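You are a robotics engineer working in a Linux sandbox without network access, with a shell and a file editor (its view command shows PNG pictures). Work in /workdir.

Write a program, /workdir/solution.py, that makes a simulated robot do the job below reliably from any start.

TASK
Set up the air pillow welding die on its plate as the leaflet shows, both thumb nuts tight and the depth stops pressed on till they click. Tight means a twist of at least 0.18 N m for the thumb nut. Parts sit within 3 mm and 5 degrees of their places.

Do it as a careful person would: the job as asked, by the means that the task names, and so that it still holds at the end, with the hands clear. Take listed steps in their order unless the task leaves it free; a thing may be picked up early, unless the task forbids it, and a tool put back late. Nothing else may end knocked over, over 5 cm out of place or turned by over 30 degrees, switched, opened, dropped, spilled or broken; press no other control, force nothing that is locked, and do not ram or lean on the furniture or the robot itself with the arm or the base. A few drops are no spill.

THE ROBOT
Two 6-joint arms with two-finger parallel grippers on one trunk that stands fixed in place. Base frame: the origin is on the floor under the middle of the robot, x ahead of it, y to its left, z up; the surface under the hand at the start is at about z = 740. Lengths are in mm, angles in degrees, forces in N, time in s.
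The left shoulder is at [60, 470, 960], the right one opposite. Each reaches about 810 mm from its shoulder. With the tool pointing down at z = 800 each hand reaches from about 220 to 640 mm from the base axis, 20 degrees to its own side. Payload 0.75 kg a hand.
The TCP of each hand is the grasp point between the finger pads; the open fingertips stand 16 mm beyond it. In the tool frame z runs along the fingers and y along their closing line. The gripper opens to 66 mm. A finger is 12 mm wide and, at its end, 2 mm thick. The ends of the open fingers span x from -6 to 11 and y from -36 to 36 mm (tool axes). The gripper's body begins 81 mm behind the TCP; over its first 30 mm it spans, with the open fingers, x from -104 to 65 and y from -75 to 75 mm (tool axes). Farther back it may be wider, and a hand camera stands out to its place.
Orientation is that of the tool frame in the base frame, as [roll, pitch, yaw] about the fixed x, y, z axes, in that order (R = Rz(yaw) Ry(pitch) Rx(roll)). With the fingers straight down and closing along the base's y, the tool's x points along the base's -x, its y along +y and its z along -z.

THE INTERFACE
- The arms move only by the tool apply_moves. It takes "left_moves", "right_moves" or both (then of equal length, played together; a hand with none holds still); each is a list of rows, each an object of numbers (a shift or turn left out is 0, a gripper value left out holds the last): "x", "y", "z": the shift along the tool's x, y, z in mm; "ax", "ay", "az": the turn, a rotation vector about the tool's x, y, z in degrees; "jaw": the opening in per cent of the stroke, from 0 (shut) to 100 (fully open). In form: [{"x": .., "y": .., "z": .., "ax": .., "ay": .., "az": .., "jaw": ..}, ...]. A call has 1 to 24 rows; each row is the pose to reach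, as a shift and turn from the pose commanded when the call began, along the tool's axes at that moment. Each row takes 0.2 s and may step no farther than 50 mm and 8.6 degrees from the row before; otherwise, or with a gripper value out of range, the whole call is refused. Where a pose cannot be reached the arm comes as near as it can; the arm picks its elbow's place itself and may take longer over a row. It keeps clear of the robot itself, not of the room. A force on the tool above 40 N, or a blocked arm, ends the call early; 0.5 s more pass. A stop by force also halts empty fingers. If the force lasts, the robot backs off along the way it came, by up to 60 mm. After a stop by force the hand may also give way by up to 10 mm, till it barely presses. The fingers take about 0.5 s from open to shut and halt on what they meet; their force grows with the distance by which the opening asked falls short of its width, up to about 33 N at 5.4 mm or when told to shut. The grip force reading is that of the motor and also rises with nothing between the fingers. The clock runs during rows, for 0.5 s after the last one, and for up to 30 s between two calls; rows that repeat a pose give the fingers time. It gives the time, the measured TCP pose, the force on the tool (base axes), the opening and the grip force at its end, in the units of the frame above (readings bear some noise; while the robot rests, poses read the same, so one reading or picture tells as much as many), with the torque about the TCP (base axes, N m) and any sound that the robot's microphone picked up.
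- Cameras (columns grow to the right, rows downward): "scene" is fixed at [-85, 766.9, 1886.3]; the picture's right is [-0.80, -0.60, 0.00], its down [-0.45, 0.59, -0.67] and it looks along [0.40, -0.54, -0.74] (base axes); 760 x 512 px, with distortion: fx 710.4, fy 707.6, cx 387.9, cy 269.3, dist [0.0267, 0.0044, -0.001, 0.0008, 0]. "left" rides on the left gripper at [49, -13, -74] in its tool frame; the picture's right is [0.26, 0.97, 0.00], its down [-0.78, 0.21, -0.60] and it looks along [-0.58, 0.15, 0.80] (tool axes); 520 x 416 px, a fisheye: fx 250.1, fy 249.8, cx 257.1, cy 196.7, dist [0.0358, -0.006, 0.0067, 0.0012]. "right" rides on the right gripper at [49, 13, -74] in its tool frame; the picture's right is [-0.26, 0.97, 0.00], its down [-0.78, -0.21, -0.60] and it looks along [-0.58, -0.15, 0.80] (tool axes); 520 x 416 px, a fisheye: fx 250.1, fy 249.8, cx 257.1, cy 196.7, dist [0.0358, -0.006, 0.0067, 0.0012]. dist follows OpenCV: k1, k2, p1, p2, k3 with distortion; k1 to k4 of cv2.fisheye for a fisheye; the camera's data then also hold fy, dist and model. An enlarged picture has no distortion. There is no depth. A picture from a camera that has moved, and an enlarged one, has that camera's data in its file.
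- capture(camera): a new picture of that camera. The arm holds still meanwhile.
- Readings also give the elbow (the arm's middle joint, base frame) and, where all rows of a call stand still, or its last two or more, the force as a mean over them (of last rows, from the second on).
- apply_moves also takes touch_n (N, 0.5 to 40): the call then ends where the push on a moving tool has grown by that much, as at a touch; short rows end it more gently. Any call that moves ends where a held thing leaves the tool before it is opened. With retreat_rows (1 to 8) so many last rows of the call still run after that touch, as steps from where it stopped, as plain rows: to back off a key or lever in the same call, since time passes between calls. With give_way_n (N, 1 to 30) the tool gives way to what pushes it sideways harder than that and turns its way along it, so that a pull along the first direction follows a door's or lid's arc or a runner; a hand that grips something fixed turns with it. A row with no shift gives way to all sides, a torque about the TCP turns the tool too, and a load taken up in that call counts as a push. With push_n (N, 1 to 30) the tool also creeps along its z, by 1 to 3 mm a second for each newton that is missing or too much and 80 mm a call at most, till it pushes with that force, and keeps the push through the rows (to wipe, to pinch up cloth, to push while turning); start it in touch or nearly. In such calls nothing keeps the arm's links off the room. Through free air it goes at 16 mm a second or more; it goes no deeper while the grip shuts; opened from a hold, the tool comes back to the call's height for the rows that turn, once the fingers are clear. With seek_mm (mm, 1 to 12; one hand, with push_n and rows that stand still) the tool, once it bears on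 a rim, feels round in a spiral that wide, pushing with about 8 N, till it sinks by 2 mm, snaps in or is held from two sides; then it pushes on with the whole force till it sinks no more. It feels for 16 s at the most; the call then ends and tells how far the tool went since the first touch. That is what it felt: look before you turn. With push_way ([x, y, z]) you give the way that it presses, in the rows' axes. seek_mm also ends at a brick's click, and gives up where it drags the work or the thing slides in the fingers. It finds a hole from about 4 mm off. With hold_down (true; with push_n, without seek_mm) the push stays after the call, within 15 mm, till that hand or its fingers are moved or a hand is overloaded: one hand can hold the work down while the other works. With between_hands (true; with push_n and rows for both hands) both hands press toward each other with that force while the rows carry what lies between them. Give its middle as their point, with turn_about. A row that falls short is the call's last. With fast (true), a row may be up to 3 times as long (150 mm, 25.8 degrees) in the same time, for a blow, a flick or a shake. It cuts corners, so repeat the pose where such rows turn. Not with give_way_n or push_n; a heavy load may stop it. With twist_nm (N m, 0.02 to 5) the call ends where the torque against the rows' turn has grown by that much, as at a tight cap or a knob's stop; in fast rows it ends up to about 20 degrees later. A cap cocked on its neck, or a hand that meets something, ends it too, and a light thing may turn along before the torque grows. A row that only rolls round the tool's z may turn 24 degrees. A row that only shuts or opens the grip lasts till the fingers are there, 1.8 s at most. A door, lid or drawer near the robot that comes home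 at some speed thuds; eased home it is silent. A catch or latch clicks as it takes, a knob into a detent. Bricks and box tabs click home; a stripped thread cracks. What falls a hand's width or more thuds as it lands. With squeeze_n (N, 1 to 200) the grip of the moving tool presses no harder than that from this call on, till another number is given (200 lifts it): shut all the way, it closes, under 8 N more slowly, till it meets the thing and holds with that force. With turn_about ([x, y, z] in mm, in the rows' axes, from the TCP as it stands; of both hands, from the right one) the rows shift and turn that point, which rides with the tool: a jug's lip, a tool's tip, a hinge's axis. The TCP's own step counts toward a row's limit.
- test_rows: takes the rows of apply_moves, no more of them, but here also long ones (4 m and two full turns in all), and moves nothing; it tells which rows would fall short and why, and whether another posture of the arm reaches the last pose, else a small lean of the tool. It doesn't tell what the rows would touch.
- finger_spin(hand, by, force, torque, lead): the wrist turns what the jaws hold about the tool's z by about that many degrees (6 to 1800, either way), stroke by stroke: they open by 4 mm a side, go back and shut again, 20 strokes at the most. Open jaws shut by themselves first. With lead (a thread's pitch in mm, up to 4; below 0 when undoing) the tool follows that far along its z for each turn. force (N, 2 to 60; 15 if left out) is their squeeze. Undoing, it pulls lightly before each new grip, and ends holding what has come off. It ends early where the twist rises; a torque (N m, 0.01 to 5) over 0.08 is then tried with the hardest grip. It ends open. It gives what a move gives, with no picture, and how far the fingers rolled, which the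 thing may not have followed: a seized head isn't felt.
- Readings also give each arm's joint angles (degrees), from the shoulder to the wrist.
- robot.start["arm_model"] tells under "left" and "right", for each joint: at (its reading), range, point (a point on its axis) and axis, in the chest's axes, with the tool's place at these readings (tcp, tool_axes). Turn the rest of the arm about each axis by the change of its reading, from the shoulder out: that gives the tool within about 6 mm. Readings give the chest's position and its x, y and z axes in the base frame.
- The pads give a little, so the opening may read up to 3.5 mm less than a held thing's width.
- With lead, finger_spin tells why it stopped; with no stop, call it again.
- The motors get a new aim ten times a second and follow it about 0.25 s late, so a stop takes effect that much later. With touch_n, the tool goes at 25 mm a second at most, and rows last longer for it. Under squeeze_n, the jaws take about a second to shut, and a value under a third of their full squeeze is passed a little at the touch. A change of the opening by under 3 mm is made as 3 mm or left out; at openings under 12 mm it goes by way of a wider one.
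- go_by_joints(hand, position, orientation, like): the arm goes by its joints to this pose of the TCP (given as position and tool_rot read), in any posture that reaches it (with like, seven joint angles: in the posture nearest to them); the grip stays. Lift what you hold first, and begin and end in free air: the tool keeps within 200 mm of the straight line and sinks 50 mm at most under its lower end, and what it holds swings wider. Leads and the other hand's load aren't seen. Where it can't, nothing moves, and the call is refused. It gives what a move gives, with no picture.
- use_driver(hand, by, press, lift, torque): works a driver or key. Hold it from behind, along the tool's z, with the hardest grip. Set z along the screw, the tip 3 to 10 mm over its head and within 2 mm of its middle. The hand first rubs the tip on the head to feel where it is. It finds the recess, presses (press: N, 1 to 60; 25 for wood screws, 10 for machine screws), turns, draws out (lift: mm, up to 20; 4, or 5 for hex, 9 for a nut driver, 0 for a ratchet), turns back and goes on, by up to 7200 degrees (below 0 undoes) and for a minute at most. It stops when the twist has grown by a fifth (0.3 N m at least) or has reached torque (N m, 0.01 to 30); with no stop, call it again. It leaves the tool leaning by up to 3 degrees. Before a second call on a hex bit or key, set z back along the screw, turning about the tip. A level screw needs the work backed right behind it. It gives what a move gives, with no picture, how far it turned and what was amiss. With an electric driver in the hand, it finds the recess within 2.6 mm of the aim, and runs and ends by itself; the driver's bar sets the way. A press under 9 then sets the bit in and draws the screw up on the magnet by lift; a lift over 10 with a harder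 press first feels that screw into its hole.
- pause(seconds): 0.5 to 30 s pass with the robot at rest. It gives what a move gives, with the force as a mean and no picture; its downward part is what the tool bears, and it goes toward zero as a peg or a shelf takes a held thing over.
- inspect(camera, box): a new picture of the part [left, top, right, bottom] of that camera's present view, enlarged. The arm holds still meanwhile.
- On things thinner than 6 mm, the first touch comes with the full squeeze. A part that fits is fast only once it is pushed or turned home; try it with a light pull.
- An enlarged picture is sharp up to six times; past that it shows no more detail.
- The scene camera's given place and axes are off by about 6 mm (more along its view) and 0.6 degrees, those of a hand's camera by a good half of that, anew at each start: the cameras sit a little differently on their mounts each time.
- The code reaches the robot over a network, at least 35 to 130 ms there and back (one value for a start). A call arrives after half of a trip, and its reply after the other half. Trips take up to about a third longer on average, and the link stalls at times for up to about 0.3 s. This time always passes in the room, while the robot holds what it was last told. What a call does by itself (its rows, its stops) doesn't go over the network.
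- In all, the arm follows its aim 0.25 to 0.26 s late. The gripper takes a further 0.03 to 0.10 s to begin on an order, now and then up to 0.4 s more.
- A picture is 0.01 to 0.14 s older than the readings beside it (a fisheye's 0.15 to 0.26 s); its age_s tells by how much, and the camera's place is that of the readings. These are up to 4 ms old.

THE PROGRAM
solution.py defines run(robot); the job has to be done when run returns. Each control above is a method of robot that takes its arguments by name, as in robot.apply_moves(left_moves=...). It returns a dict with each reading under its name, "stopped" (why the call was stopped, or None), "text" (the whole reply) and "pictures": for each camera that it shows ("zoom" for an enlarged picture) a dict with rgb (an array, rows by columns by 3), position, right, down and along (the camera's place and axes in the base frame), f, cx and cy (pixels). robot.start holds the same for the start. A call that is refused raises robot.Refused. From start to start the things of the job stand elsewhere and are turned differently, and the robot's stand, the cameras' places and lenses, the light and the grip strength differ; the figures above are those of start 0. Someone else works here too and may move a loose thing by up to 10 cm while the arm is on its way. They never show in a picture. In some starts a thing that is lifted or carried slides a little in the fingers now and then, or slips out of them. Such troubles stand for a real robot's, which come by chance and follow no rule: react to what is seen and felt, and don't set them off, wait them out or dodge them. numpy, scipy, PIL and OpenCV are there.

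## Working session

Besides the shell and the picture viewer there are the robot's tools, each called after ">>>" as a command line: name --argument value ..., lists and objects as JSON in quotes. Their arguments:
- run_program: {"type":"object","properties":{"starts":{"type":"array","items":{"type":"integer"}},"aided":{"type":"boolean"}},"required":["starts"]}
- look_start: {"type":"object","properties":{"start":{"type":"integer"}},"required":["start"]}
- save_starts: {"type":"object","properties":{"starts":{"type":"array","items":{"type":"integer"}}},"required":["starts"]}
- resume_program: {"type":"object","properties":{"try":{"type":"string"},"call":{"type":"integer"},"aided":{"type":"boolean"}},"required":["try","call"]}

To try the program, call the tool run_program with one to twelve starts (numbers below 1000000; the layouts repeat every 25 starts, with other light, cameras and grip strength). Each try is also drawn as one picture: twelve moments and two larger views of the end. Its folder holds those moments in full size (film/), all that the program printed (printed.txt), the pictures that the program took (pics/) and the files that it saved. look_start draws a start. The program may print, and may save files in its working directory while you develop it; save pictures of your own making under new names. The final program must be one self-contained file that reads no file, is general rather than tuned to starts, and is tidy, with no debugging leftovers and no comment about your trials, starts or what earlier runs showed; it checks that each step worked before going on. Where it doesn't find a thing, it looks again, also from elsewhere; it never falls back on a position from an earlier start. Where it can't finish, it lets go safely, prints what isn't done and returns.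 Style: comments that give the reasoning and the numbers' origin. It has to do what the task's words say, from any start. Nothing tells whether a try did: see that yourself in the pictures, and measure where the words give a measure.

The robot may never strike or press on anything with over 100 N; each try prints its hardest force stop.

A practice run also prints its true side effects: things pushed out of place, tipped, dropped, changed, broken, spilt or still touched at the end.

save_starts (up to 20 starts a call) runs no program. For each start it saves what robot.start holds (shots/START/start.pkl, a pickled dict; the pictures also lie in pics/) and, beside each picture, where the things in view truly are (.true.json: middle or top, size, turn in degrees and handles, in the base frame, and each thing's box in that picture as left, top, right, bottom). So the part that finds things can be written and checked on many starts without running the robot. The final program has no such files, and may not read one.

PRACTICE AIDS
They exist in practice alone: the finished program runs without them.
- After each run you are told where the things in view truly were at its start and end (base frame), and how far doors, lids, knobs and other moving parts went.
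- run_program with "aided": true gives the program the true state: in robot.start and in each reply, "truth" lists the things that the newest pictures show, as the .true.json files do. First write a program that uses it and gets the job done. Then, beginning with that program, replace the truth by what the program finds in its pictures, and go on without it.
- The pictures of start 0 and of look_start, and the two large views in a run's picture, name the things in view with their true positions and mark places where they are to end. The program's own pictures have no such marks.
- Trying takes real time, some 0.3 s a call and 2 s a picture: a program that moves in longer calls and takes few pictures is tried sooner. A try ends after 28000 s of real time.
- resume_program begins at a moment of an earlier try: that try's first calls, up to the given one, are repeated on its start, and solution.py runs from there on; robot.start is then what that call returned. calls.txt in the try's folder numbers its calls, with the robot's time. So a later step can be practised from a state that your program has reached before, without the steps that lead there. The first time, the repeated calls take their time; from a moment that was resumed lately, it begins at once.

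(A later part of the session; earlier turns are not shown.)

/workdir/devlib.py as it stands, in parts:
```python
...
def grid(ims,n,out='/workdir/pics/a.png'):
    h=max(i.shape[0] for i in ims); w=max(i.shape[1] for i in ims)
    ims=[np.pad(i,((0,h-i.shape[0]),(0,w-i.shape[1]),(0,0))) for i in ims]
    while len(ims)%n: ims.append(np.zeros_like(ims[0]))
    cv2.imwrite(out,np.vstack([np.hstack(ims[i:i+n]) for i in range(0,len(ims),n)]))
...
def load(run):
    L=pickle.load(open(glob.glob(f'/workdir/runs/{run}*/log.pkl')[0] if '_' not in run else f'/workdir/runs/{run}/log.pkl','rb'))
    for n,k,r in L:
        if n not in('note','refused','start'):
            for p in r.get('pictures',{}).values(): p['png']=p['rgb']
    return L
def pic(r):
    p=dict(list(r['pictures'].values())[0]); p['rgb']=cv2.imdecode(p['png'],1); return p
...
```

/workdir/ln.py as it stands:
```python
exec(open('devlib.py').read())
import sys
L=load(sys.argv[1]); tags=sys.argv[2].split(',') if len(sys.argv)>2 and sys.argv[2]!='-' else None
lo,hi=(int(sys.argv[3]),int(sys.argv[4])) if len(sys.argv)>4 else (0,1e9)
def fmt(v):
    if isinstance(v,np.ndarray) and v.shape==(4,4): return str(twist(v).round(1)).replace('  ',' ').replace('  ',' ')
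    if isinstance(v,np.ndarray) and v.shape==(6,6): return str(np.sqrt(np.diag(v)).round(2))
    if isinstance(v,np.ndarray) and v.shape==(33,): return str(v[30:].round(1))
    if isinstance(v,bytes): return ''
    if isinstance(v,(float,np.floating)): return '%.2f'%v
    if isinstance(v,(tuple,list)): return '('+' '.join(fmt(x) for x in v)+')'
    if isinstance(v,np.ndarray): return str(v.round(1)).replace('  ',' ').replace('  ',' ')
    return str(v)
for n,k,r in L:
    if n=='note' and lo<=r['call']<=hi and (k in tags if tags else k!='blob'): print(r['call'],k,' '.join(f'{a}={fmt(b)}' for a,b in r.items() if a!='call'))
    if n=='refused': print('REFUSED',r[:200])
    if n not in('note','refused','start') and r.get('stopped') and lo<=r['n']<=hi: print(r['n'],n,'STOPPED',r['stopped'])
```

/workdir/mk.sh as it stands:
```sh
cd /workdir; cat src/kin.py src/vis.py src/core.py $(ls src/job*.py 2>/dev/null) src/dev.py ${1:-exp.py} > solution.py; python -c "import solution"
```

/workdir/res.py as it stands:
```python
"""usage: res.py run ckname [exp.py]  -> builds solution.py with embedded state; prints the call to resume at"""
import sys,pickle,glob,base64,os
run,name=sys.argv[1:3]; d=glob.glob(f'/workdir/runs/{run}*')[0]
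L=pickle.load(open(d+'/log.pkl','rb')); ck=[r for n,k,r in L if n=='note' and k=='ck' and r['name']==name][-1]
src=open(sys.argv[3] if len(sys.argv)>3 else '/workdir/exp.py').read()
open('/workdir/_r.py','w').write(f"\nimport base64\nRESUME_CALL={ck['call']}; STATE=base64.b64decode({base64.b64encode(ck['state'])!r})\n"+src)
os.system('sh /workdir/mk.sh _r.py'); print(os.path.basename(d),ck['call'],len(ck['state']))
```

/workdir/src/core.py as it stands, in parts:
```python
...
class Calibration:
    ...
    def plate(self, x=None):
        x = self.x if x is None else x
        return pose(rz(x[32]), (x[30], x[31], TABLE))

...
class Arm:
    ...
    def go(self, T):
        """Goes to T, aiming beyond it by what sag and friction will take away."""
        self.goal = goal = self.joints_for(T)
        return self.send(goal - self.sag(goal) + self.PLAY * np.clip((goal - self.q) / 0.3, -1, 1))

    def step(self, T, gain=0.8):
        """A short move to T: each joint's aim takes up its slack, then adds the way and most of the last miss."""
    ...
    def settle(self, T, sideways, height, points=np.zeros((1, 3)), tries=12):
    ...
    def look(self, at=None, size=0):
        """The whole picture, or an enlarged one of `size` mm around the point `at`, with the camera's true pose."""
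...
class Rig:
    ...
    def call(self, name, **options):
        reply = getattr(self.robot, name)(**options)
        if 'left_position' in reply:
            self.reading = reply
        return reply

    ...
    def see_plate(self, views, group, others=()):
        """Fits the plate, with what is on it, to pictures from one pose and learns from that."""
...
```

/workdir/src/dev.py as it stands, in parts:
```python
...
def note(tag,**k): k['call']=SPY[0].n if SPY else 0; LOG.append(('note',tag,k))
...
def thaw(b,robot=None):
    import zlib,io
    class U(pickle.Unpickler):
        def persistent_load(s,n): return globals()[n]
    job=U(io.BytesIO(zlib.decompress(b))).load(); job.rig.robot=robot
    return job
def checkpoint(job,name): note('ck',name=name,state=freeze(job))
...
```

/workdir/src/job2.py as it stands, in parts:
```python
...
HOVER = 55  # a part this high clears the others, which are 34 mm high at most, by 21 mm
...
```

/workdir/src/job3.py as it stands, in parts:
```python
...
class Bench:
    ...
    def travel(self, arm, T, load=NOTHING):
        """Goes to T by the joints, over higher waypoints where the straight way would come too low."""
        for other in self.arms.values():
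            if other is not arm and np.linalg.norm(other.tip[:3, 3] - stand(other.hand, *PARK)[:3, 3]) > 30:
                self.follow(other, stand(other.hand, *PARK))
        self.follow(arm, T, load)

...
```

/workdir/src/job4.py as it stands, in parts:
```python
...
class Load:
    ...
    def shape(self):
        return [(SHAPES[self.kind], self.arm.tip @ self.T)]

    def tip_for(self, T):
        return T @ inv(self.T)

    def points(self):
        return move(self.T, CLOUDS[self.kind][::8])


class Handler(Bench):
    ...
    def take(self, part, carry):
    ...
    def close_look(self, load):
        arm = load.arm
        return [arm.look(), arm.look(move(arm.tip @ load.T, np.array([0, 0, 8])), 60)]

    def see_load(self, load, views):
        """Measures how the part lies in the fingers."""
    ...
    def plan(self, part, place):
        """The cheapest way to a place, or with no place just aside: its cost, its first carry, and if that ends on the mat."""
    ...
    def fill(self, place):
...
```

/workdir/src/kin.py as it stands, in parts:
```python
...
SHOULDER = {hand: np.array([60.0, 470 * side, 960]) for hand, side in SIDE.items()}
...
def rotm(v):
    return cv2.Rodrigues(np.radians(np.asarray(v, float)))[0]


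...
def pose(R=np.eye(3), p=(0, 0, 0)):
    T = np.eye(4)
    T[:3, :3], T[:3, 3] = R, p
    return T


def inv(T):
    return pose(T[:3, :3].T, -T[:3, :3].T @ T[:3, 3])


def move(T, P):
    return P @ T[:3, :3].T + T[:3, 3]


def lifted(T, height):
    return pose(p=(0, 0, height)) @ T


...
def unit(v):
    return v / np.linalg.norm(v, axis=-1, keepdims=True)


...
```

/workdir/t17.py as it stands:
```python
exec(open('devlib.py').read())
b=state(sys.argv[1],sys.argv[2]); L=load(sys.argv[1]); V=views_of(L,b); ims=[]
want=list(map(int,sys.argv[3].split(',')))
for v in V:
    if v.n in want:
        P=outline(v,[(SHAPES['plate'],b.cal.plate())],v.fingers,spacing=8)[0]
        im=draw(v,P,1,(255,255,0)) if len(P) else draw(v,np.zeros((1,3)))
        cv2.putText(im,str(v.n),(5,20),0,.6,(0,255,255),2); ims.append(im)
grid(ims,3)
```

>>> resume_program --try "019_start1" --call 541

```text
start 1: the program ran to its end; ended at 755 s after 191 calls; force stops 0; side effects: none; picture: runs/020_start1/film.png
truly, at the start (base frame, mm): die plate middle [555.0, 0.0, 759.0], turned -90.0 degrees; corner rule middle [383.0, 369.0, 757.0], turned -58.0 degrees; corner rule middle [537.0, 356.0, 757.0], turned 14.0 degrees; corner rule middle [446.0, -384.0, 757.0], turned -87.0 degrees; corner rule middle [543.0, -428.0, 757.0], turned 66.0 degrees; long rule middle [571.0, 236.0, 757.0], turned -3.0 degrees; short rule middle [424.0, -213.0, 757.0], turned 1.0 degrees; clamp bar middle [450.0, -274.0, 745.0], turned -69.0 degrees; long rule middle [503.0, 298.0, 757.0], turned -1.0 degrees; short rule middle [612.0, -227.0, 757.0], turned 6.0 degrees; clamp bar middle [525.0, -335.0, 745.0], turned -90.0 degrees; valve ring middle [557.0, 446.0, 753.0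], turned -114.0 degrees; quilting button middle [474.0, 426.0, 753.0], turned -88.0 degrees; quilting button middle [695.0, 145.0, 753.0], turned -86.0 degrees; quilting button middle [618.0, -289.0, 753.0], turned -123.0 degrees; thumb nut middle [682.0, 340.0, 747.0], turned -123.0 degrees
truly, at the end (base frame, mm): die plate middle [361.0, -3.0, 759.0], turned -90.0 degrees; corner rule middle [427.0, 119.0, 767.0], turned 0.0 degrees; corner rule middle [294.0, 118.0, 767.0], turned 90.0 degrees; corner rule middle [427.0, -124.0, 767.0], turned -90.0 degrees; corner rule middle [295.0, -124.0, 767.0], turned -180.0 degrees; long rule middle [285.0, -2.0, 767.0], turned -90.0 degrees; short rule middle [361.0, -133.0, 767.0], turned 0.0 degrees; clamp bar middle [450.0, -274.0, 745.0], turned -69.0 degrees; long rule middle [436.0, -1.0, 767.0], turned 90.0 degrees; short rule middle [361.0, 127.0, 767.0], turned 0.0 degrees; clamp bar middle [525.0, -335.0, 745.0], turned -90.0 degrees; valve ring middle [334.0, 96.0, 771.0], turned 137.0 degrees; quilting button middle [558.0, 310.0, 748.0], turned -126.0 degrees; quilting button middle [695.0, 145.0, 753.0], turned -86.0 degrees; quilting button middle [618.0, -289.0, 753.0], turned -123.0 degrees; thumb nut middle [682.0, 340.0, 747.0], turned -123.0 degrees
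Traceback (most recent call last):
  File "solution.py", line 1313, in run
    try: exp(Spy(robot,RESUME_CALL))
         ~~~^^^^^^^^^^^^^^^^^^^^^^^^
  File "solution.py", line 1326, in exp
    while pl.seat is None: b.fill(pl)
                           ~~~~~~^^^^
  File "solution.py", line 1277, in fill
    self.seat(load, place, carry.end)
    ~~~~~~~~~^^^^^^^^^^^^^^^^^^^^^^^^
  File "solution.py", line 1128, in seat
    self.travel(arm, lifted(load.tip_for(end), HOVER), load.points())
    ~~~~~~~~~~~^^^^^^^^^^^^^^^^^^^^^^^^^^^^^^^^^^^^^^^^^^^^^^^^^^^^^^
  File "solution.py", line 989, in travel
    self.follow(arm, T, load)
    ~~~~~~~~~~~^^^^^^^^^^^^^^
  File "solution.py", line 1013, in follow
    raise Trouble('the arm was stopped on its way')
<run_path>.Trouble: the arm was stopped on its way
```

```bash
cd /workdir; python ln.py 020 | cut -c1-230
```

```text
541 plan kind=short cost=12.17 hand=right tilt=32 relay=True
545 spot kind=short T0=[ 611.8 -222.3 739.3 -0.  0.  6.6] T=[ 613. -222.4 739.1 -0.2 0.  6.5] share=0.99 count=98
551 grasp miss=(0.63 0.28) T=[ 613. -222.4 739.1 -0.2 0.  6.5] tip=[ 613.3 -222.9 761.4 -8.8 147.7 2.2]
552 shut width=5.50 held=[ 12.  0. 18.7 0.3 -147.9 0. ] tip=[ 613.3 -222.8 761.4 -8.6 147.7 2.2]
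556 load kind=short d=[-2. 0.1 0.2 0.3 0.6 -0. ] share=0.88 count=238 cov=[0.41 0.14 0.63 0.23 0.35 0.11] width=5.50
560 lower d=[ 1.5 0.6 -0.1 0. -0.3 -0. ] high=-0.12 force=(-2.90 -1.60 1.30)
562 lower d=[ 1.6 -1.2 4.3 -0.4 -0.2 0.2] high=4.26 force=(-11.50 -9.70 3.80)
564 lower d=[ 1.9 -2.4 4.2 -0.8 -0.3 0.1] high=4.15 force=(1.70 1.70 4.30)
569 plan kind=short cost=4.65 hand=left tilt=-32 relay=False
573 spot kind=short T0=[522.4 1.9 740. -0.5 -0.9 90.1] T=[523. 1.9 739.7 -0.4 -0.8 90.4] share=0.97 count=85
581 grasp miss=(0.18 -0.55) T=[523. 1.9 739.7 -0.4 -0.8 90.4] tip=[ 522.5 1.9 761.2 109.6 -109.5 32. ]
582 shut width=5.50 held=[-11.3 0. 18.2 0.2 147.9 0.2] tip=[ 523.6 1.2 761.4 109.7 -109.5 32.4]
586 load kind=short d=[-0.2 0.3 0.1 -0. 0.1 -0.2] share=0.86 count=323 cov=[0.37 0.1  0.71 0.14 0.72 0.16] width=5.50
591 plate share=0.95 count=211 x=[359.8  -0.    0.6]
595 plate share=0.95 count=339 x=[359.8  -0.    0.6]
595 load kind=short d=[ 0. 0.4 -0.1 -0. -0.1 -0.3] share=0.85 count=298 cov=[0.23 0.08 0.41 0.17 0.73 0.18] width=5.50
597 lined d=[ 0.1 -0.4 0.4 -0.2 -0.1 0. ]
599 lower d=[-0. 2. -2.6 0.5 0.2 0. ] high=-2.63 force=(-5.00 4.00 1.30)
601 lower d=[-0.2 0.2 -1.1 0.1 0.1 -0.2] high=-1.09 force=(-11.60 8.70 0.10)
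603 lower d=[ 0.1 -0. -2.4 0.3 -0. -0.4] high=-2.44 force=(11.50 -10.40 -6.10)
605 lower d=[ 1.4 0.2 -1.5 0.2 -0.6 -0. ] high=-1.48 force=(-10.50 8.80 0.60)
607 lower d=[ 0.8 0.3 -0.9 0.3 -0.3 -0.3] high=-0.85 force=(-10.70 10.10 -0.80)
609 lower d=[ 1.2 -1.2 0.3 -0.4 -0.5 0. ] high=0.07 force=(1.40 -0.90 0.50)
611 lower d=[-0. 2.7 -2.3 0.3 0.3 -0.1] high=-1.70 force=(-10.50 12.10 0.90)
613 lower d=[ 1. 2.4 -2.8 0.1 0.2 0. ] high=-2.57 force=(12.10 -10.00 -6.40)
615 lower d=[ 1.6 1.1 0.9 -0.2 -0.1 0. ] high=0.90 force=(9.30 -7.40 -3.50)
623 plate share=0.83 count=280 x=[359.8  -0.1   0.6]
623 seat kind=short error=[ 0.1 -0.1 4.1 -1.8 0. -0. ] share=1.00 count=325
623 ck name=p6 state=
623 plan kind=short cost=0.09 hand=right tilt=0 relay=False
627 spot kind=short T0=[ 424.4 -209. 740. -0.  0.1 -178.6] T=[ 424.5 -209.7 739.9 -0.  0. -178.3] share=0.99 count=90
633 grasp miss=(0.45 -0.62) T=[ 424.5 -209.7 739.9 -0.  0. -178.3] tip=[ 424.8 -209.4 761.3 -179.8 -3.4 -0.3]
634 shut width=5.50 held=[ -0.4 0. 21.4 -0.7 179.8 -0.2] tip=[ 424.6 -209.5 761. -179.7 -3.4 -0.1]
638 load kind=short d=[ 0.3 -0.1 0.5 -1. 0.1 -0.1] share=0.77 count=293 cov=[0.26 0.1  0.76 0.14 0.69 0.15] width=5.50
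641 plate share=0.92 count=182 x=[359.8  -0.    0.6]
645 plate share=0.90 count=188 x=[359.7   0.    0.6]
645 load kind=short d=[ 0. -0.1 0.4 -1.1 0. 0.1] share=0.87 count=267 cov=[1.5  0.1  0.76 0.14 0.75 0.17] width=5.50
647 lined d=[-0. 0.6 -0. 0.1 0. -0.1]
649 lower d=[-0.3 -0.5 0. -0.1 0.1 -0.1] high=0.03 force=(1.60 0.70 2.40)
651 lower d=[-0.5 -0.1 -0.1 -0.1 -0. -0.1] high=-0.08 force=(6.40 9.00 -5.40)
653 lower d=[ 0.6 0.4 -0. -0.1 -0.1 -0.2] high=-0.04 force=(-7.30 -7.50 -1.10)
655 lower d=[ 0.9 -0.7 -0.8 -0. -0.1 0.2] high=-0.70 force=(7.50 8.10 -6.30)
657 lower d=[-0.8 0. 0.7 0. -0.2 -0.1] high=0.68 force=(6.70 7.10 -7.30)
659 lower d=[-0.7 0.6 0.4 -0. 0.1 0.2] high=0.29 force=(1.00 1.10 4.10)
661 lower d=[ 0.3 -1.5 -0.4 -0.1 0.2 0.2] high=-0.09 force=(7.30 8.40 -7.30)
663 lower d=[ 0.8 -1.6 -0.1 -0.1 0. 0.2] high=-0.00 force=(-5.30 -7.20 -0.20)
665 lower d=[ 0.2 -0.6 1.2 -0. 0. 0.2] high=1.20 force=(-6.50 -8.00 2.80)
673 plate share=0.96 count=248 x=[359.7  -0.    0.6]
673 seat kind=short error=[ 0.8 0.3 4.2 3.7 -1. 0.2] share=0.81 count=295
673 ck name=p7 state=
673 plan kind=ring cost=0.00 hand=left tilt=0 relay=False
677 spot kind=ring T0=[551.8 451.1 739.8 0. -0. 11. ] T=[552.7 451.2 739.7 -0. 0. 7.2] share=0.99 count=73
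683 grasp miss=(0.31 -0.74) T=[552.7 451.2 739.7 -0. 0. 7.2] tip=[ 552.5 451.4 753. 11.4 -179.5 0. ]
684 shut width=29.00 held=[ -0.2 0. 13.3 -0.1 179.9 0. ] tip=[ 551.7 452.1 752.7 10.9 -179.4 -0.1]
688 load kind=ring d=[ 0. 0.2 0.6 -0.2 0.2 0.1] share=0.68 count=325 cov=[0.3  0.14 0.57 0.34 0.45 1.95] width=29.00
691 plate share=0.98 count=251 x=[359.7  -0.    0.6]
695 plate share=0.90 count=253 x=[359.7   0.    0.6]
695 load kind=ring d=[-0.1 0.2 0.5 -0.2 0.1 0.2] share=0.83 count=394 cov=[0.28 0.11 0.56 0.26 0.27 1.78] width=28.90
705 lined d=[-0.1 0. -0.3 -0.2 -0.1 -0.2]
707 lower d=[ 0.6 0.3 0.7 0.1 -0.4 -0.3] high=0.72 force=(1.70 -0.60 2.40)
709 lower d=[ 0.1 0.2 1.4 0. -0.2 -0.3] high=1.44 force=(-1.00 2.90 7.00)
717 plate share=0.88 count=305 x=[359.7   0.    0.6]
717 seat kind=ring error=[ 0. 0. 0.8 -0.1 0.4 -0. ] share=0.98 count=360
717 ck name=p8 state=
717 plan kind=button cost=0.00 hand=left tilt=0 relay=False
720 spot kind=button T0=[469.5 430.1 739.9 -0. -0. 60.9] T=[469.2 430. 739.9 -0. 0. 60.9] share=1.00 count=41
726 grasp miss=(0.18 0.26) T=[469.2 430. 739.9 -0. 0. 60.9] tip=[ 469.1 430.2 754.2 91.2 -155.  0. ]
727 shut width=15.80 held=[ 0.1 0. 14.3 -0.1 179.9 0.1] tip=[ 469.2 429.6 754. 90.7 -155.2 0.2]
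731 load kind=button d=[ 0.1 0.2 0.3 -0.2 0.3 0. ] share=0.81 count=197 cov=[0.3  0.15 0.6  0.34 0.42 2.63] width=15.80
732 go_by_joints STOPPED stopped (left hand): the held thing left the tool; the commanded pose is now the measured one
```

View /workdir/runs/020_start1/film.png

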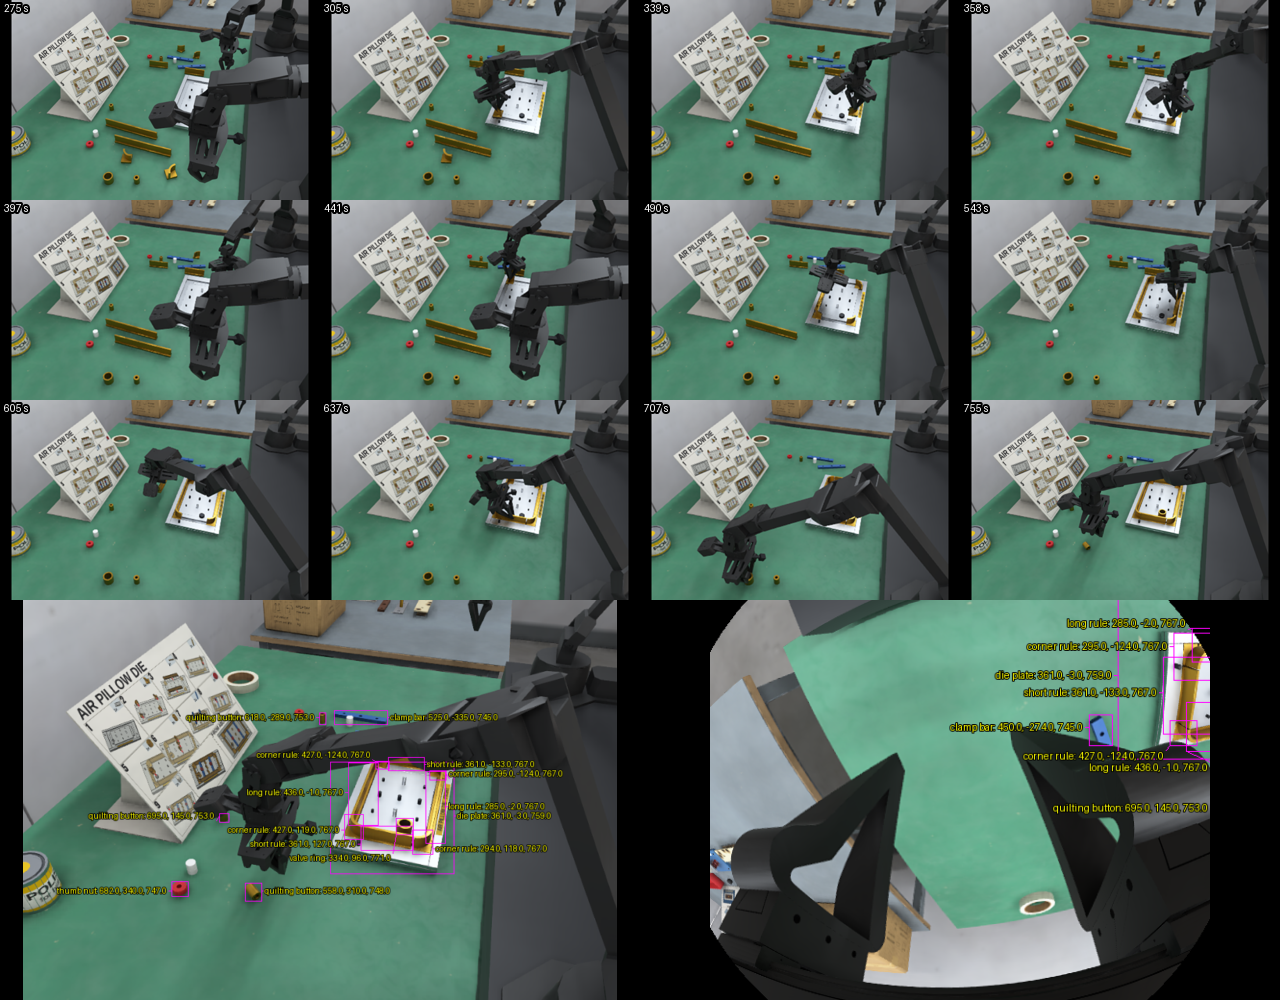

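```bash
cd /workdir && cat > t23.py <<'EOF'
exec(open('devlib.py').read())
L=load(sys.argv[1]); lo,hi=int(sys.argv[2]),int(sys.argv[3]); h=sys.argv[4]
for n,k,r in L:
    if n not in('note','refused','start') and lo<=r['n']<=hi:
        if h+'_position' in r: print(r['n'],n,r['time_s'],r[h+'_position'],np.delete(r[h+'_joint angles'],2),'like',np.round(np.delete(k['like'],2),1) if 'like' in k else '',r[h+'_width'],r[h+'_finger_force'],r[h+'_wrist_force'],r[h+'_moment'],r['stopped'] or '', r.get('sound',''))
        if len(sys.argv)>5: print(r['text'][:1500])
EOF
python t23.py 020 725 732 left; python t23.py 020 732 732 left v; tail -5 runs/020_start1/calls.txt | cut -c1-300
```

```text
725 go_by_joints 747.6 [475.0, 428.9, 771.8] [  5.6  30.5 105.7   0.1  42.   66.3] like [  5.8  30.2 105.9   0.1  41.6  66. ] 32.4 0.1 [1.3, -0.1, 2.1] [0.05, 0.1, 0.03]  
726 pause 748.8 [474.8, 428.9, 771.5] [  5.6  30.6 105.8   0.1  42.   66.3] like  32.4 0.0 [1.5, -0.1, 3.4] [0.04, 0.1, 0.03]  
727 apply_moves 749.8 [474.9, 428.4, 771.3] [  5.6  30.6 105.8   0.4  41.9  65.7] like  15.8 32.7 [0.7, -0.4, 5.1] [0.07, 0.13, 0.01]  
728 go_by_joints 750.9 [475.4, 429.9, 825.7] [  5.6  23.6 104.6  -0.3  49.8  66.8] like [  5.7  21.9 103.6  -0.1  50.1  66.7] 15.8 32.2 [-0.7, 1.9, -5.5] [-0.02, -0.09, -0.04]  
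729 pause 752.0 [475.7, 429.7, 827.3] [  5.6  23.5 104.4  -0.3  50.2  66.8] like  15.8 32.0 [-0.8, -0.4, -4.7] [0.08, -0.15, -0.05]  
732 go_by_joints 754.6 [504.3, 318.4, 834.9] [18.3 31.7 88.1  1.4 60.1 20. ] like [ 58.5  47.8  54.    0.3  74.5 -91.6] 0.0 22.6 [12.0, -0.5, -2.8] [-0.22, 0.14, -0.04] stopped (left hand): the held thing left the tool; the commanded pose is now the measured one 
732 go_by_joints 754.6 [504.3, 318.4, 834.9] [18.3 31.7 88.1  1.4 60.1 20. ] like [ 58.5  47.8  54.    0.3  74.5 -91.6] 0.0 22.6 [12.0, -0.5, -2.8] [-0.22, 0.14, -0.04] stopped (left hand): the held thing left the tool; the commanded pose is now the measured one 
time_s: 754.6
left_position: [504.3, 318.4, 834.9]
left_tool_rot: [-178.8, -0.3, -177.6]
left_wrist_force: [12.0, -0.5, -2.8]
left_moment: [-0.22, 0.14, -0.04]
left_width: 0.0
left_finger_force: 22.6
left_joint angles: [18.3, 31.7, 0.0, 88.1, 1.4, 60.1, 20.0]
left_elbow: [258.0, 404.2, 1184.2]
right_position: [278.7, -486.1, 977.0]
right_tool_rot: [-177.7, -0.7, 178.6]
right_wrist_force: [1.0, 0.2, -0.1]
right_moment: [-0.03, -0.01, 0.02]
right_width: 50.5
right_finger_force: 0.1
right_joint angles: [-2.1, -23.9, 0.0, 129.7, -2.4, 74.9, -0.1]
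right_elbow: [-7.2, -467.9, 1258.0]
chest position: [-0.2, 0.1, 960.1]
chest axes: [[1.0, 0.0, 0.0], [0.0, 1.0, -0.0001], [0.0, 0.0001, 1.0]]
stopped (left hand): the held thing left the tool; the commanded pose is now the measured one
728 750.9 s go_by_joints
729 752.0 s pause
730 752.4 s capture
731 752.6 s inspect
732 754.6 s go_by_joints
```

```bash
cd /workdir
cat > exp.py <<'EOF'

def exp(robot):
    b=thaw(STATE,robot)
    for i,pl in enumerate(b.places[:14]):
        if pl.seat is not None: continue
        try:
            while pl.seat is None: b.fill(pl)
        except (Trouble,ValueError) as e:
            print(i,e)
            for a in b.arms.values(): a.mass=0
        checkpoint(b,f'p{i}')
EOF
python res.py 020 p8
```

```text
020_start1 717 30834
```

>>> resume_program --try "020_start1" --call 717

```text
start 1: the program ran to its end; ended at 1084 s after 346 calls; force stops 1, the hardest at 43 N; side effects: none; picture: runs/021_start1/film.png
truly, at the start (base frame, mm): die plate middle [555.0, 0.0, 759.0], turned -90.0 degrees; corner rule middle [383.0, 369.0, 757.0], turned -58.0 degrees; corner rule middle [537.0, 356.0, 757.0], turned 14.0 degrees; corner rule middle [446.0, -384.0, 757.0], turned -87.0 degrees; corner rule middle [543.0, -428.0, 757.0], turned 66.0 degrees; long rule middle [571.0, 236.0, 757.0], turned -3.0 degrees; short rule middle [424.0, -213.0, 757.0], turned 1.0 degrees; clamp bar middle [450.0, -274.0, 745.0], turned -69.0 degrees; long rule middle [503.0, 298.0, 757.0], turned -1.0 degrees; short rule middle [612.0, -227.0, 757.0], turned 6.0 degrees; clamp bar middle [525.0, -335.0, 745.0], turned -90.0 degrees; valve ring middle [557.0, 446.0, 753.0], turned -114.0 degrees; quilting button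 middle [474.0, 426.0, 753.0], turned -88.0 degrees; quilting button middle [695.0, 145.0, 753.0], turned -86.0 degrees; quilting button middle [618.0, -289.0, 753.0], turned -123.0 degrees; thumb nut middle [682.0, 340.0, 747.0], turned -123.0 degrees
truly, at the end (base frame, mm): die plate middle [361.0, -3.0, 759.0], turned -90.0 degrees; corner rule middle [427.0, 119.0, 767.0], turned 0.0 degrees; corner rule middle [294.0, 118.0, 767.0], turned 90.0 degrees; corner rule middle [427.0, -124.0, 767.0], turned -90.0 degrees; corner rule middle [295.0, -124.0, 767.0], turned -180.0 degrees; long rule middle [285.0, -2.0, 767.0], turned -90.0 degrees; short rule middle [361.0, -133.0, 767.0], turned 0.0 degrees; clamp bar middle [537.0, -348.0, 752.0], turned -104.0 degrees; long rule middle [436.0, -1.0, 767.0], turned 90.0 degrees; short rule middle [360.0, 127.0, 767.0], turned 0.0 degrees; clamp bar middle [527.0, -328.0, 745.0], turned -89.0 degrees; valve ring middle [334.0, 96.0, 771.0], turned 152.0 degrees; quilting button middle [360.0, -3.0, 771.0], turned 54.0 degrees; quilting button middle [319.0, -3.0, 771.0], turned -65.0 degrees; quilting button middle [403.0, -3.0, 771.0], turned -120.0 degrees; thumb nut middle [682.0, 340.0, 747.0], turned -123.0 degrees
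12 a bar does not go in
```

```bash
cd /workdir; python ln.py 021 plan,load,lined,lower,seat,shut,ck | cut -c1-200
```

```text
717 plan kind=button cost=0.00 hand=left tilt=0 relay=False
727 shut width=15.80 held=[ 0.7 0. 13.4 0.3 -180.  0.1] tip=[469.3 430.8 753.1 -94.1 153.3 0.1]
731 load kind=button d=[-0.4 0.2 0.2 -0.3 0.3 0.3] share=0.80 count=194 cov=[0.29 0.15 0.6  0.34 0.41 2.61] width=15.80
738 load kind=button d=[-0.9 0. -0.3 -0. -0. 0.2] share=0.75 count=190 cov=[0.31 0.12 0.64 0.31 0.46 2.61] width=15.80
746 lined d=[-0.3 0.4 1.1 0. 0.1 0.1]
748 lower d=[-0.4 2.8 5.4 0.7 0.1 -0. ] high=5.38 force=(-5.70 8.50 5.30)
750 lower d=[-0.4 2.8 5.3 0.7 0.1 -0. ] high=5.28 force=(-3.30 5.00 6.00)
754 load kind=button d=[-0.8 0.1 -0.3 -0.1 -0.1 0.2] share=0.74 count=189 cov=[0.31 0.12 0.64 0.31 0.46 2.63] width=15.80
758 lined d=[ 0.1 0.1 -0.2 0.1 0. 0. ]
760 lower d=[-0.7 0.7 1.4 0.2 0. 0.1] high=1.44 force=(0.10 -0.20 3.30)
762 lower d=[-0.7 0.8 2.3 0.3 -0.1 0.1] high=2.30 force=(1.60 -0.40 4.90)
770 seat kind=button error=[ 0.4 0.3 0.4 -0.1 0.4 0.1] share=0.97 count=196
770 ck name=p9 state=
770 plan kind=button cost=0.33 hand=right tilt=8 relay=False
785 shut width=15.80 held=[ 1.3 0. 12.9 0.1 -172.  0.1] tip=[ 618.5 -284.6 752.3 -44.2 166.5 3. ]
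789 load kind=button d=[0.2 0.4 0.9 0.1 0.9 0.1] share=0.82 count=193 cov=[0.38 0.14 0.58 0.32 0.46 2.75] width=15.80
796 load kind=button d=[0.3 0.3 0.6 0.1 0.9 0. ] share=0.83 count=150 cov=[0.39 0.13 0.63 0.32 0.49 2.8 ] width=15.80
812 lined d=[-0.5 -0.2 0.2 -0.1 0.1 -0.2]
814 lower d=[ 0.1 -0.2 1.8 -0.2 -0.1 -0.1] high=1.78 force=(1.30 1.00 2.50)
816 lower d=[-0.1 0. 0.9 -0.2 0.1 0. ] high=0.89 force=(-2.90 -3.70 5.30)
824 seat kind=button error=[ 0.4 -0.4 0.6 0.1 0.6 -0.2] share=0.99 count=199
824 ck name=p10 state=
824 plan kind=button cost=6.23 hand=left tilt=38 relay=False
837 shut width=15.80 held=[ 9.6 0. 11.  0.3 -141.8 -0.3] tip=[693.7 150.3 753.9 25.9 139.9 -9.3]
841 load kind=button d=[-1.4 0.2 0.3 -0.1 -0.2 0.3] share=0.78 count=164 cov=[0.76 0.17 0.35 0.48 0.7  2.84] width=15.80
849 load kind=button d=[-1.3 0.2 0.1 -0.1 -0. -0.2] share=0.84 count=115 cov=[0.8  0.15 0.39 0.55 0.77 2.82] width=15.80
853 lined d=[ 0.2 0.1 -0.2 -0.3 -0.2 0.3]
855 lower d=[ 0.5 -3.3 4.4 -0.9 -0.3 0.2] high=4.44 force=(-2.10 8.60 4.50)
857 lower d=[ 0.5 -3.3 4.4 -0.8 -0.4 -0.1] high=4.35 force=(-0.40 -3.60 6.90)
861 load kind=button d=[-1.3 0.2 0.1 -0.1 -0. -0.1] share=0.88 count=121 cov=[0.8  0.15 0.4  0.53 0.78 2.82] width=15.80
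865 lined d=[-0.2 0.4 -0.9 -0.1 0.1 -0.1]
867 lower d=[-0.5 -0.7 0.2 -0.2 0.3 -0.2] high=0.18 force=(-1.70 5.60 2.70)
869 lower d=[-0.4 -0.5 1.3 -0.1 0.2 -0. ] high=1.26 force=(-4.10 9.40 5.70)
877 seat kind=button error=[-0.1 0.3 1.3 -0.3 1.3 -0.5] share=0.98 count=165
877 ck name=p11 state=
877 plan kind=bar cost=2.87 hand=right tilt=-16 relay=False
890 shut width=19.10 held=[ -1.3 0. 3. 0.1 163.8 -0.3] tip=[ 450.9 -271.7 743.4 31. -161.3 4.7]
894 load kind=bar d=[ 0.3 0.2 0.1 -0.2 -0.5 -0.1] share=0.87 count=370 cov=[0.18 0.09 0.5  0.69 0.3  0.08] width=19.10
902 load kind=bar d=[-0. 0.3 0.8 -0.4 -0.3 -0.2] share=0.84 count=354 cov=[0.17 0.09 0.42 0.64 0.28 0.08] width=19.10
920 lined d=[-0.5 -0.3 0.1 -0.3 0.1 0. ]
922 lower d=[-0.7 -0.8 1.4 -0.5 0.2 -0.1] high=1.36 force=(1.30 3.40 2.00)
924 lower d=[ 0.1 0.9 -2. 0.2 -0.1 -0.2] high=-2.01 force=(-7.40 -15.60 1.40)
926 lower d=[-0.9 -0.6 0.1 -0.4 0.1 -0.3] high=0.06 force=(1.00 3.20 3.00)
928 lower d=[-0.9 -0.5 4.6 -0.3 0.3 -0.2] high=4.56 force=(1.30 3.20 7.60)
930 lower d=[-0.8 -0.5 4.5 -0.2 0.3 -0.1] high=4.54 force=(-7.00 -14.80 6.60)
934 load kind=bar d=[ 0. 0.3 1. -0.5 -0.9 -0.1] share=0.84 count=355 cov=[0.14 0.08 0.37 0.64 0.27 0.07] width=19.10
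940 lined d=[ 0. 0.3 0.4 0. -0.1 -0.2]
942 lower d=[ 0.1 -1. 0.8 -0.4 -0. 0.2] high=0.82 force=(1.10 3.00 2.10)
944 lower d=[-0.7 -2.3 5.9 -0.6 0.5 0.2] high=5.85 force=(-1.30 -1.70 7.50)
946 lower d=[-0.9 -2.5 5.8 -0.5 0.4 0.1] high=5.84 force=(-7.40 -14.60 8.20)
950 load kind=bar d=[ 0.1 0.3 1.1 -0.5 -0.8 -0.2] share=0.83 count=351 cov=[0.15 0.08 0.36 0.62 0.27 0.07] width=19.10
976 lined d=[-0.4 1.2 -0.2 0.1 -0. -0.3]
978 lower d=[-0.5 0.4 1.5 -0.1 -0. -0.3] high=1.50 force=(-0.50 -3.10 2.90)
980 lower d=[-0.8 -0.3 5.3 -0.2 0.3 -0.4] high=5.31 force=(0.60 1.90 7.20)
982 lower d=[-0.8 -0.3 5.3 -0.2 0.4 -0.3] high=5.31 force=(-0.70 -1.10 8.50)
986 load kind=bar d=[ 0.1 0.2 1. -0.7 -0.9 -0.2] share=0.85 count=362 cov=[0.16 0.08 0.39 0.62 0.3  0.08] width=19.10
996 lined d=[ 0.1 0.2 -1. 0.1 -0.1 0. ]
998 lower d=[-0. -1. 1.7 -0.3 0.1 -0.1] high=1.67 force=(0.40 2.00 2.30)
1000 lower d=[-0.6 -2. 5.6 -0.5 0.5 -0. ] high=5.59 force=(-0.60 -1.70 7.50)
1002 lower d=[-0.7 -2.2 5.6 -0.6 0.5 -0. ] high=5.60 force=(2.40 9.40 9.20)
1002 ck name=p12 state=
1002 plan kind=bar cost=1.02 hand=right tilt=8 relay=False
1017 go_by_joints STOPPED stopped (right hand): the force on the tool passed its limit at 43 N (the readings are from after the stop); the commanded pose is now the measured one
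1021 shut width=0.00 held=[ 14.4 0. 16.7 0.3 -169.8 -0.8] tip=[ 539.9 -330.1 760.2 1.4 169.2 1.2]
1025 load kind=bar d=[ 2. -2.7 1.2 0.7 -0.1 -11.1] share=0.41 count=119 cov=[0.55 0.23 0.74 0.79 0.79 0.21] width=0.00
1033 load kind=bar d=[ 2. -2.7 1.2 0.7 -0.1 -11.1] share=0.00 count=0 cov=[1.5 0.6 0.8 0.8 0.8 3. ] width=0.00
1045 lined d=[-0.4 -0.2 0.5 -0.1 -0. 0.1]
1047 lower d=[-1.8 -1.2 1.7 -0.3 0.5 -0. ] high=1.71 force=(0.80 1.00 2.60)
1049 lower d=[-1.3 -0.4 0.7 -0.2 0.5 -0.2] high=0.69 force=(1.00 1.20 2.80)
1051 lower d=[-1.1 -0.1 -1.2 -0.2 0.5 0. ] high=-1.22 force=(1.10 2.10 4.20)
1053 lower d=[ 1.5 -0.4 -2.2 -0.1 -0.3 -0.2] high=-2.21 force=(-5.70 -6.90 3.50)
1055 lower d=[ 2.3 -2.1 0. -0.3 -0.1 0.3] high=0.05 force=(-3.60 -3.70 3.40)
1063 seat kind=bar error=[-1.1 0.6 -1. -0.1 0.6 -0.1] share=0.02 count=8
1063 ck name=p13 state=
```

View /workdir/runs/021_start1/film.png

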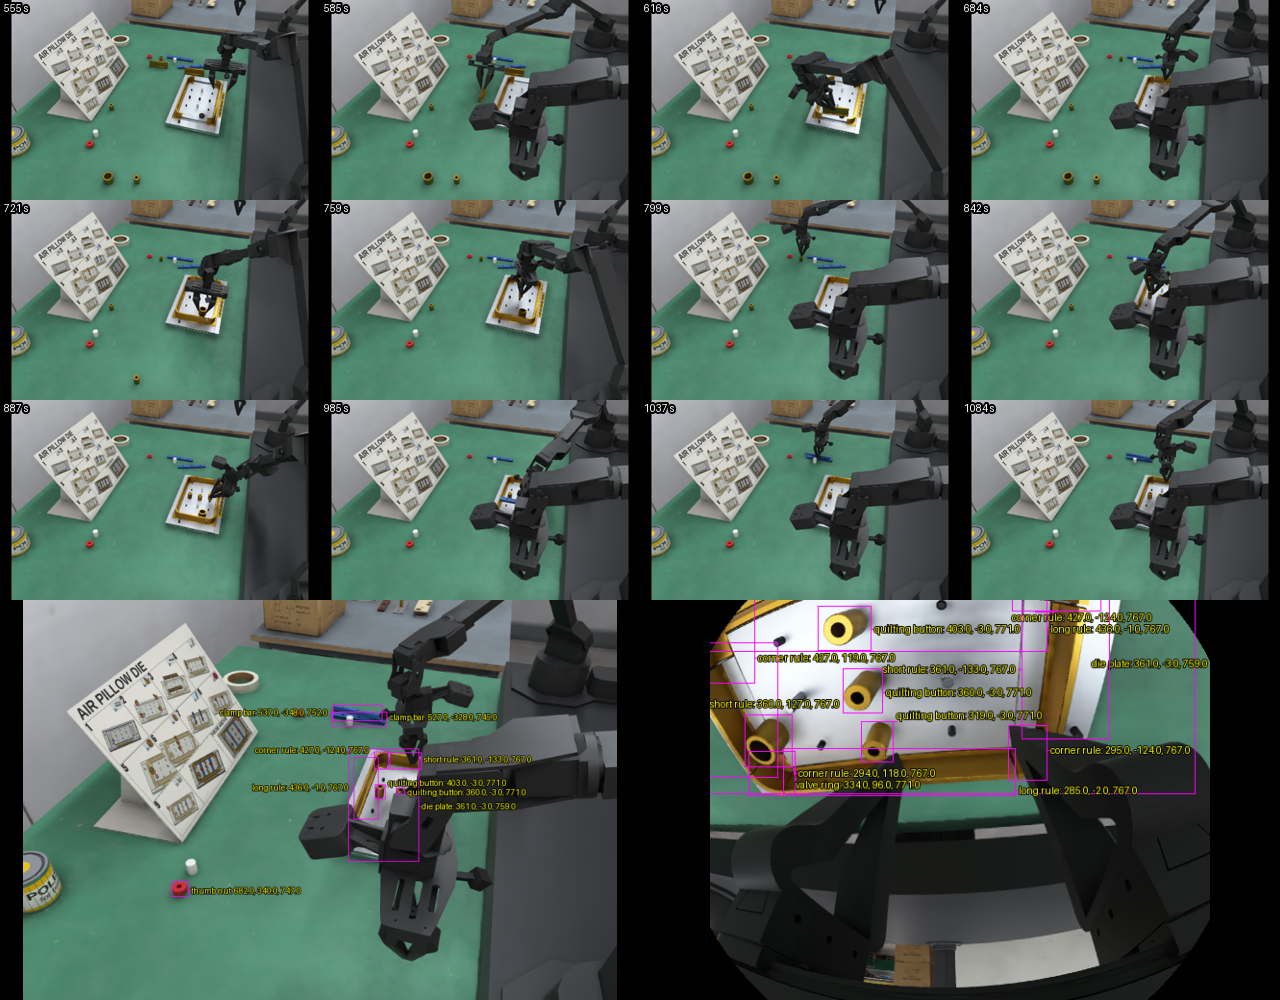

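```bash
cd /workdir && cat > exp.py <<'EOF'

def lean2(way, angle, shift, height):
    return pose(p=shift * way + [0, 0, height]) @ pose(rotm(angle * np.cross([0, 0, 1], way)))

def exp(robot):
    b=thaw(STATE,robot); rng=np.random.default_rng(1)
    place=b.places[9]
    parts=[p for p in b.loose if p.kind==place.kind]
    (cost,carry,relay),part=min(((b.plan(p,place),p) for p in parts),key=lambda c:c[0][0])
    load=b.take(part,carry); arm=load.arm
    turn=inv(b.cal.plate()@place.T)@carry.end
    b.travel(arm,lifted(load.tip_for(carry.end),HOVER),load.points()); b.rig.call('pause',seconds=0.5)
    b.see_plate([arm.look()],load.shape())
    arm.go(lifted(load.tip_for(carry.end),19)); b.rig.call('pause',seconds=0.5)
    views=b.close_look(load); b.see_plate(views,load.shape()); b.see_load(load,views)
    seat=b.cal.plate()@place.T
    out=unit(move(inv(seat),SHOULDER[arm.hand])*[-1,-1,0]); side=np.cross([0,0,1],out); H=12
    for trial in range(20):
        th=(12,18)[trial%2]; a=np.radians(72*(trial//2)); r=(1.0,1.8)[trial//10]
        off=r*(np.cos(a)*out+np.sin(a)*side); S=seat@pose(p=off)
        steps=[((th,1.8,H+3),.8),((th,1.8,H-2.5),.8),((th,-1.8,H-3),.3),((th/3,-1.2,H-4),.2),((0,-0.5,H-7),.2)]
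        way=[(S@lean2(out,*s)@turn,g) for s,g in steps]
        tip=load.tip_for(way[0][0]); arm.go(lifted(tip,3)); arm.step(tip); arm.settle(tip,0.9,1.2)
        tr=[]
        for T,g in [(None,0)]+way[1:]:
            if T is not None: arm.step(load.tip_for(T),g)
            p=(inv(seat)@arm.tip@load.T)[:3,3]; tr.append(np.array([p@out,p@side,p[2]-H]))
        note('trial',th=th,off=np.array([off@out,off@side]),tr=tr)
        arm.go(lifted(arm.tip,12))
        if trial%5==4:
            b.rig.call('pause',seconds=0.5); b.see_load(load,b.close_look(load))
EOF
python res.py 020 p8
```

```text
020_start1 717 30834
```

>>> resume_program --try "020_start1" --call 717

```text
start 1: the program ran to its end; ended at 759 s after 21 calls; force stops 0; side effects: pd button0 is still touched; pd button0 does not stay where it was left; picture: runs/022_start1/film.png
truly, at the start (base frame, mm): die plate middle [555.0, 0.0, 759.0], turned -90.0 degrees; corner rule middle [383.0, 369.0, 757.0], turned -58.0 degrees; corner rule middle [537.0, 356.0, 757.0], turned 14.0 degrees; corner rule middle [446.0, -384.0, 757.0], turned -87.0 degrees; corner rule middle [543.0, -428.0, 757.0], turned 66.0 degrees; long rule middle [571.0, 236.0, 757.0], turned -3.0 degrees; short rule middle [424.0, -213.0, 757.0], turned 1.0 degrees; clamp bar middle [450.0, -274.0, 745.0], turned -69.0 degrees; long rule middle [503.0, 298.0, 757.0], turned -1.0 degrees; short rule middle [612.0, -227.0, 757.0], turned 6.0 degrees; clamp bar middle [525.0, -335.0, 745.0], turned -90.0 degrees; valve ring middle [557.0, 446.0, 753.0], turned -114.0 degrees; quilting button middle [474.0, 426.0, 753.0], turned -88.0 degrees; quilting button middle [695.0, 145.0, 753.0], turned -86.0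 degrees; quilting button middle [618.0, -289.0, 753.0], turned -123.0 degrees; thumb nut middle [682.0, 340.0, 747.0], turned -123.0 degrees
truly, at the end (base frame, mm): die plate middle [361.0, -3.0, 759.0], turned -90.0 degrees; corner rule middle [426.0, 119.0, 767.0], turned 0.0 degrees; corner rule middle [294.0, 118.0, 767.0], turned 90.0 degrees; corner rule middle [427.0, -124.0, 767.0], turned -90.0 degrees; corner rule middle [295.0, -124.0, 767.0], turned -180.0 degrees; long rule middle [285.0, -2.0, 767.0], turned -90.0 degrees; short rule middle [361.0, -133.0, 767.0], turned 0.0 degrees; clamp bar middle [450.0, -274.0, 745.0], turned -69.0 degrees; long rule middle [436.0, -1.0, 767.0], turned 90.0 degrees; short rule middle [360.0, 127.0, 767.0], turned 0.0 degrees; clamp bar middle [525.0, -335.0, 745.0], turned -90.0 degrees; valve ring middle [334.0, 94.0, 774.0], turned 148.0 degrees; quilting button middle [359.0, -3.0, 790.0], turned 52.0 degrees; quilting button middle [695.0, 145.0, 753.0], turned -86.0 degrees; quilting button middle [618.0, -289.0, 753.0], turned -123.0 degrees; thumb nut middle [682.0, 340.0, 747.0], turned -123.0 degrees
Traceback (most recent call last):
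  File "solution.py", line 1313, in run
    try: exp(Spy(robot,RESUME_CALL))
         ~~~^^^^^^^^^^^^^^^^^^^^^^^^
  File "solution.py", line 1342, in exp
    tip=load.tip_for(way[0][0]); arm.go(lifted(tip,3)); arm.step(tip); arm.settle(tip,0.9,1.2)
                                 ~~~~~~^^^^^^^^^^^^^^^
  File "solution.py", line 525, in go
    self.goal = goal = self.joints_for(T)
                       ~~~~~~~~~~~~~~~^^^
  File "solution.py", line 498, in joints_for
    raise Trouble('a pose is out of reach')
<run_path>.Trouble: a pose is out of reach
```

```bash
cd /workdir; python ln.py 022 trial,load | cut -c1-200
```

```text
731 load kind=button d=[-0.4 0.2 0.2 -0.3 0.3 0.3] share=0.78 count=195 cov=[0.3  0.14 0.6  0.33 0.42 2.61] width=15.80
738 load kind=button d=[-0.6 0.2 0.1 -0.1 0.3 0.2] share=0.71 count=183 cov=[0.32 0.13 0.63 0.34 0.46 2.63] width=15.80
```

```bash
cd /workdir && ls runs/022_start1 runs/022_start1/film; python t17.py 020_start1 p8 715,716,717 2>&1 | tail -1; cp pics/a.png pics/b.png; python - <<'EOF'
exec(open('/workdir/devlib.py').read())
L=load('022'); ims=[pic(r)['rgb'][:,:,::-1] for n,k,r in L if n=='capture'][-2:]
ims=[cv2.resize(i,None,fx=1.5,fy=1.5) for i in ims]; grid(ims,2)
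EOF
```

```text
runs/022_start1:
calls.txt
film
film.png
log.pkl
pics
printed.txt
solution.py

runs/022_start1/film:
00_737s.png
01_737s.png
02_737s.png
03_737s.png
04_737s.png
05_737s.png
06_759s.png
07_759s.png
08_759s.png
09_759s.png
10_759s.png
11_759s.png
```

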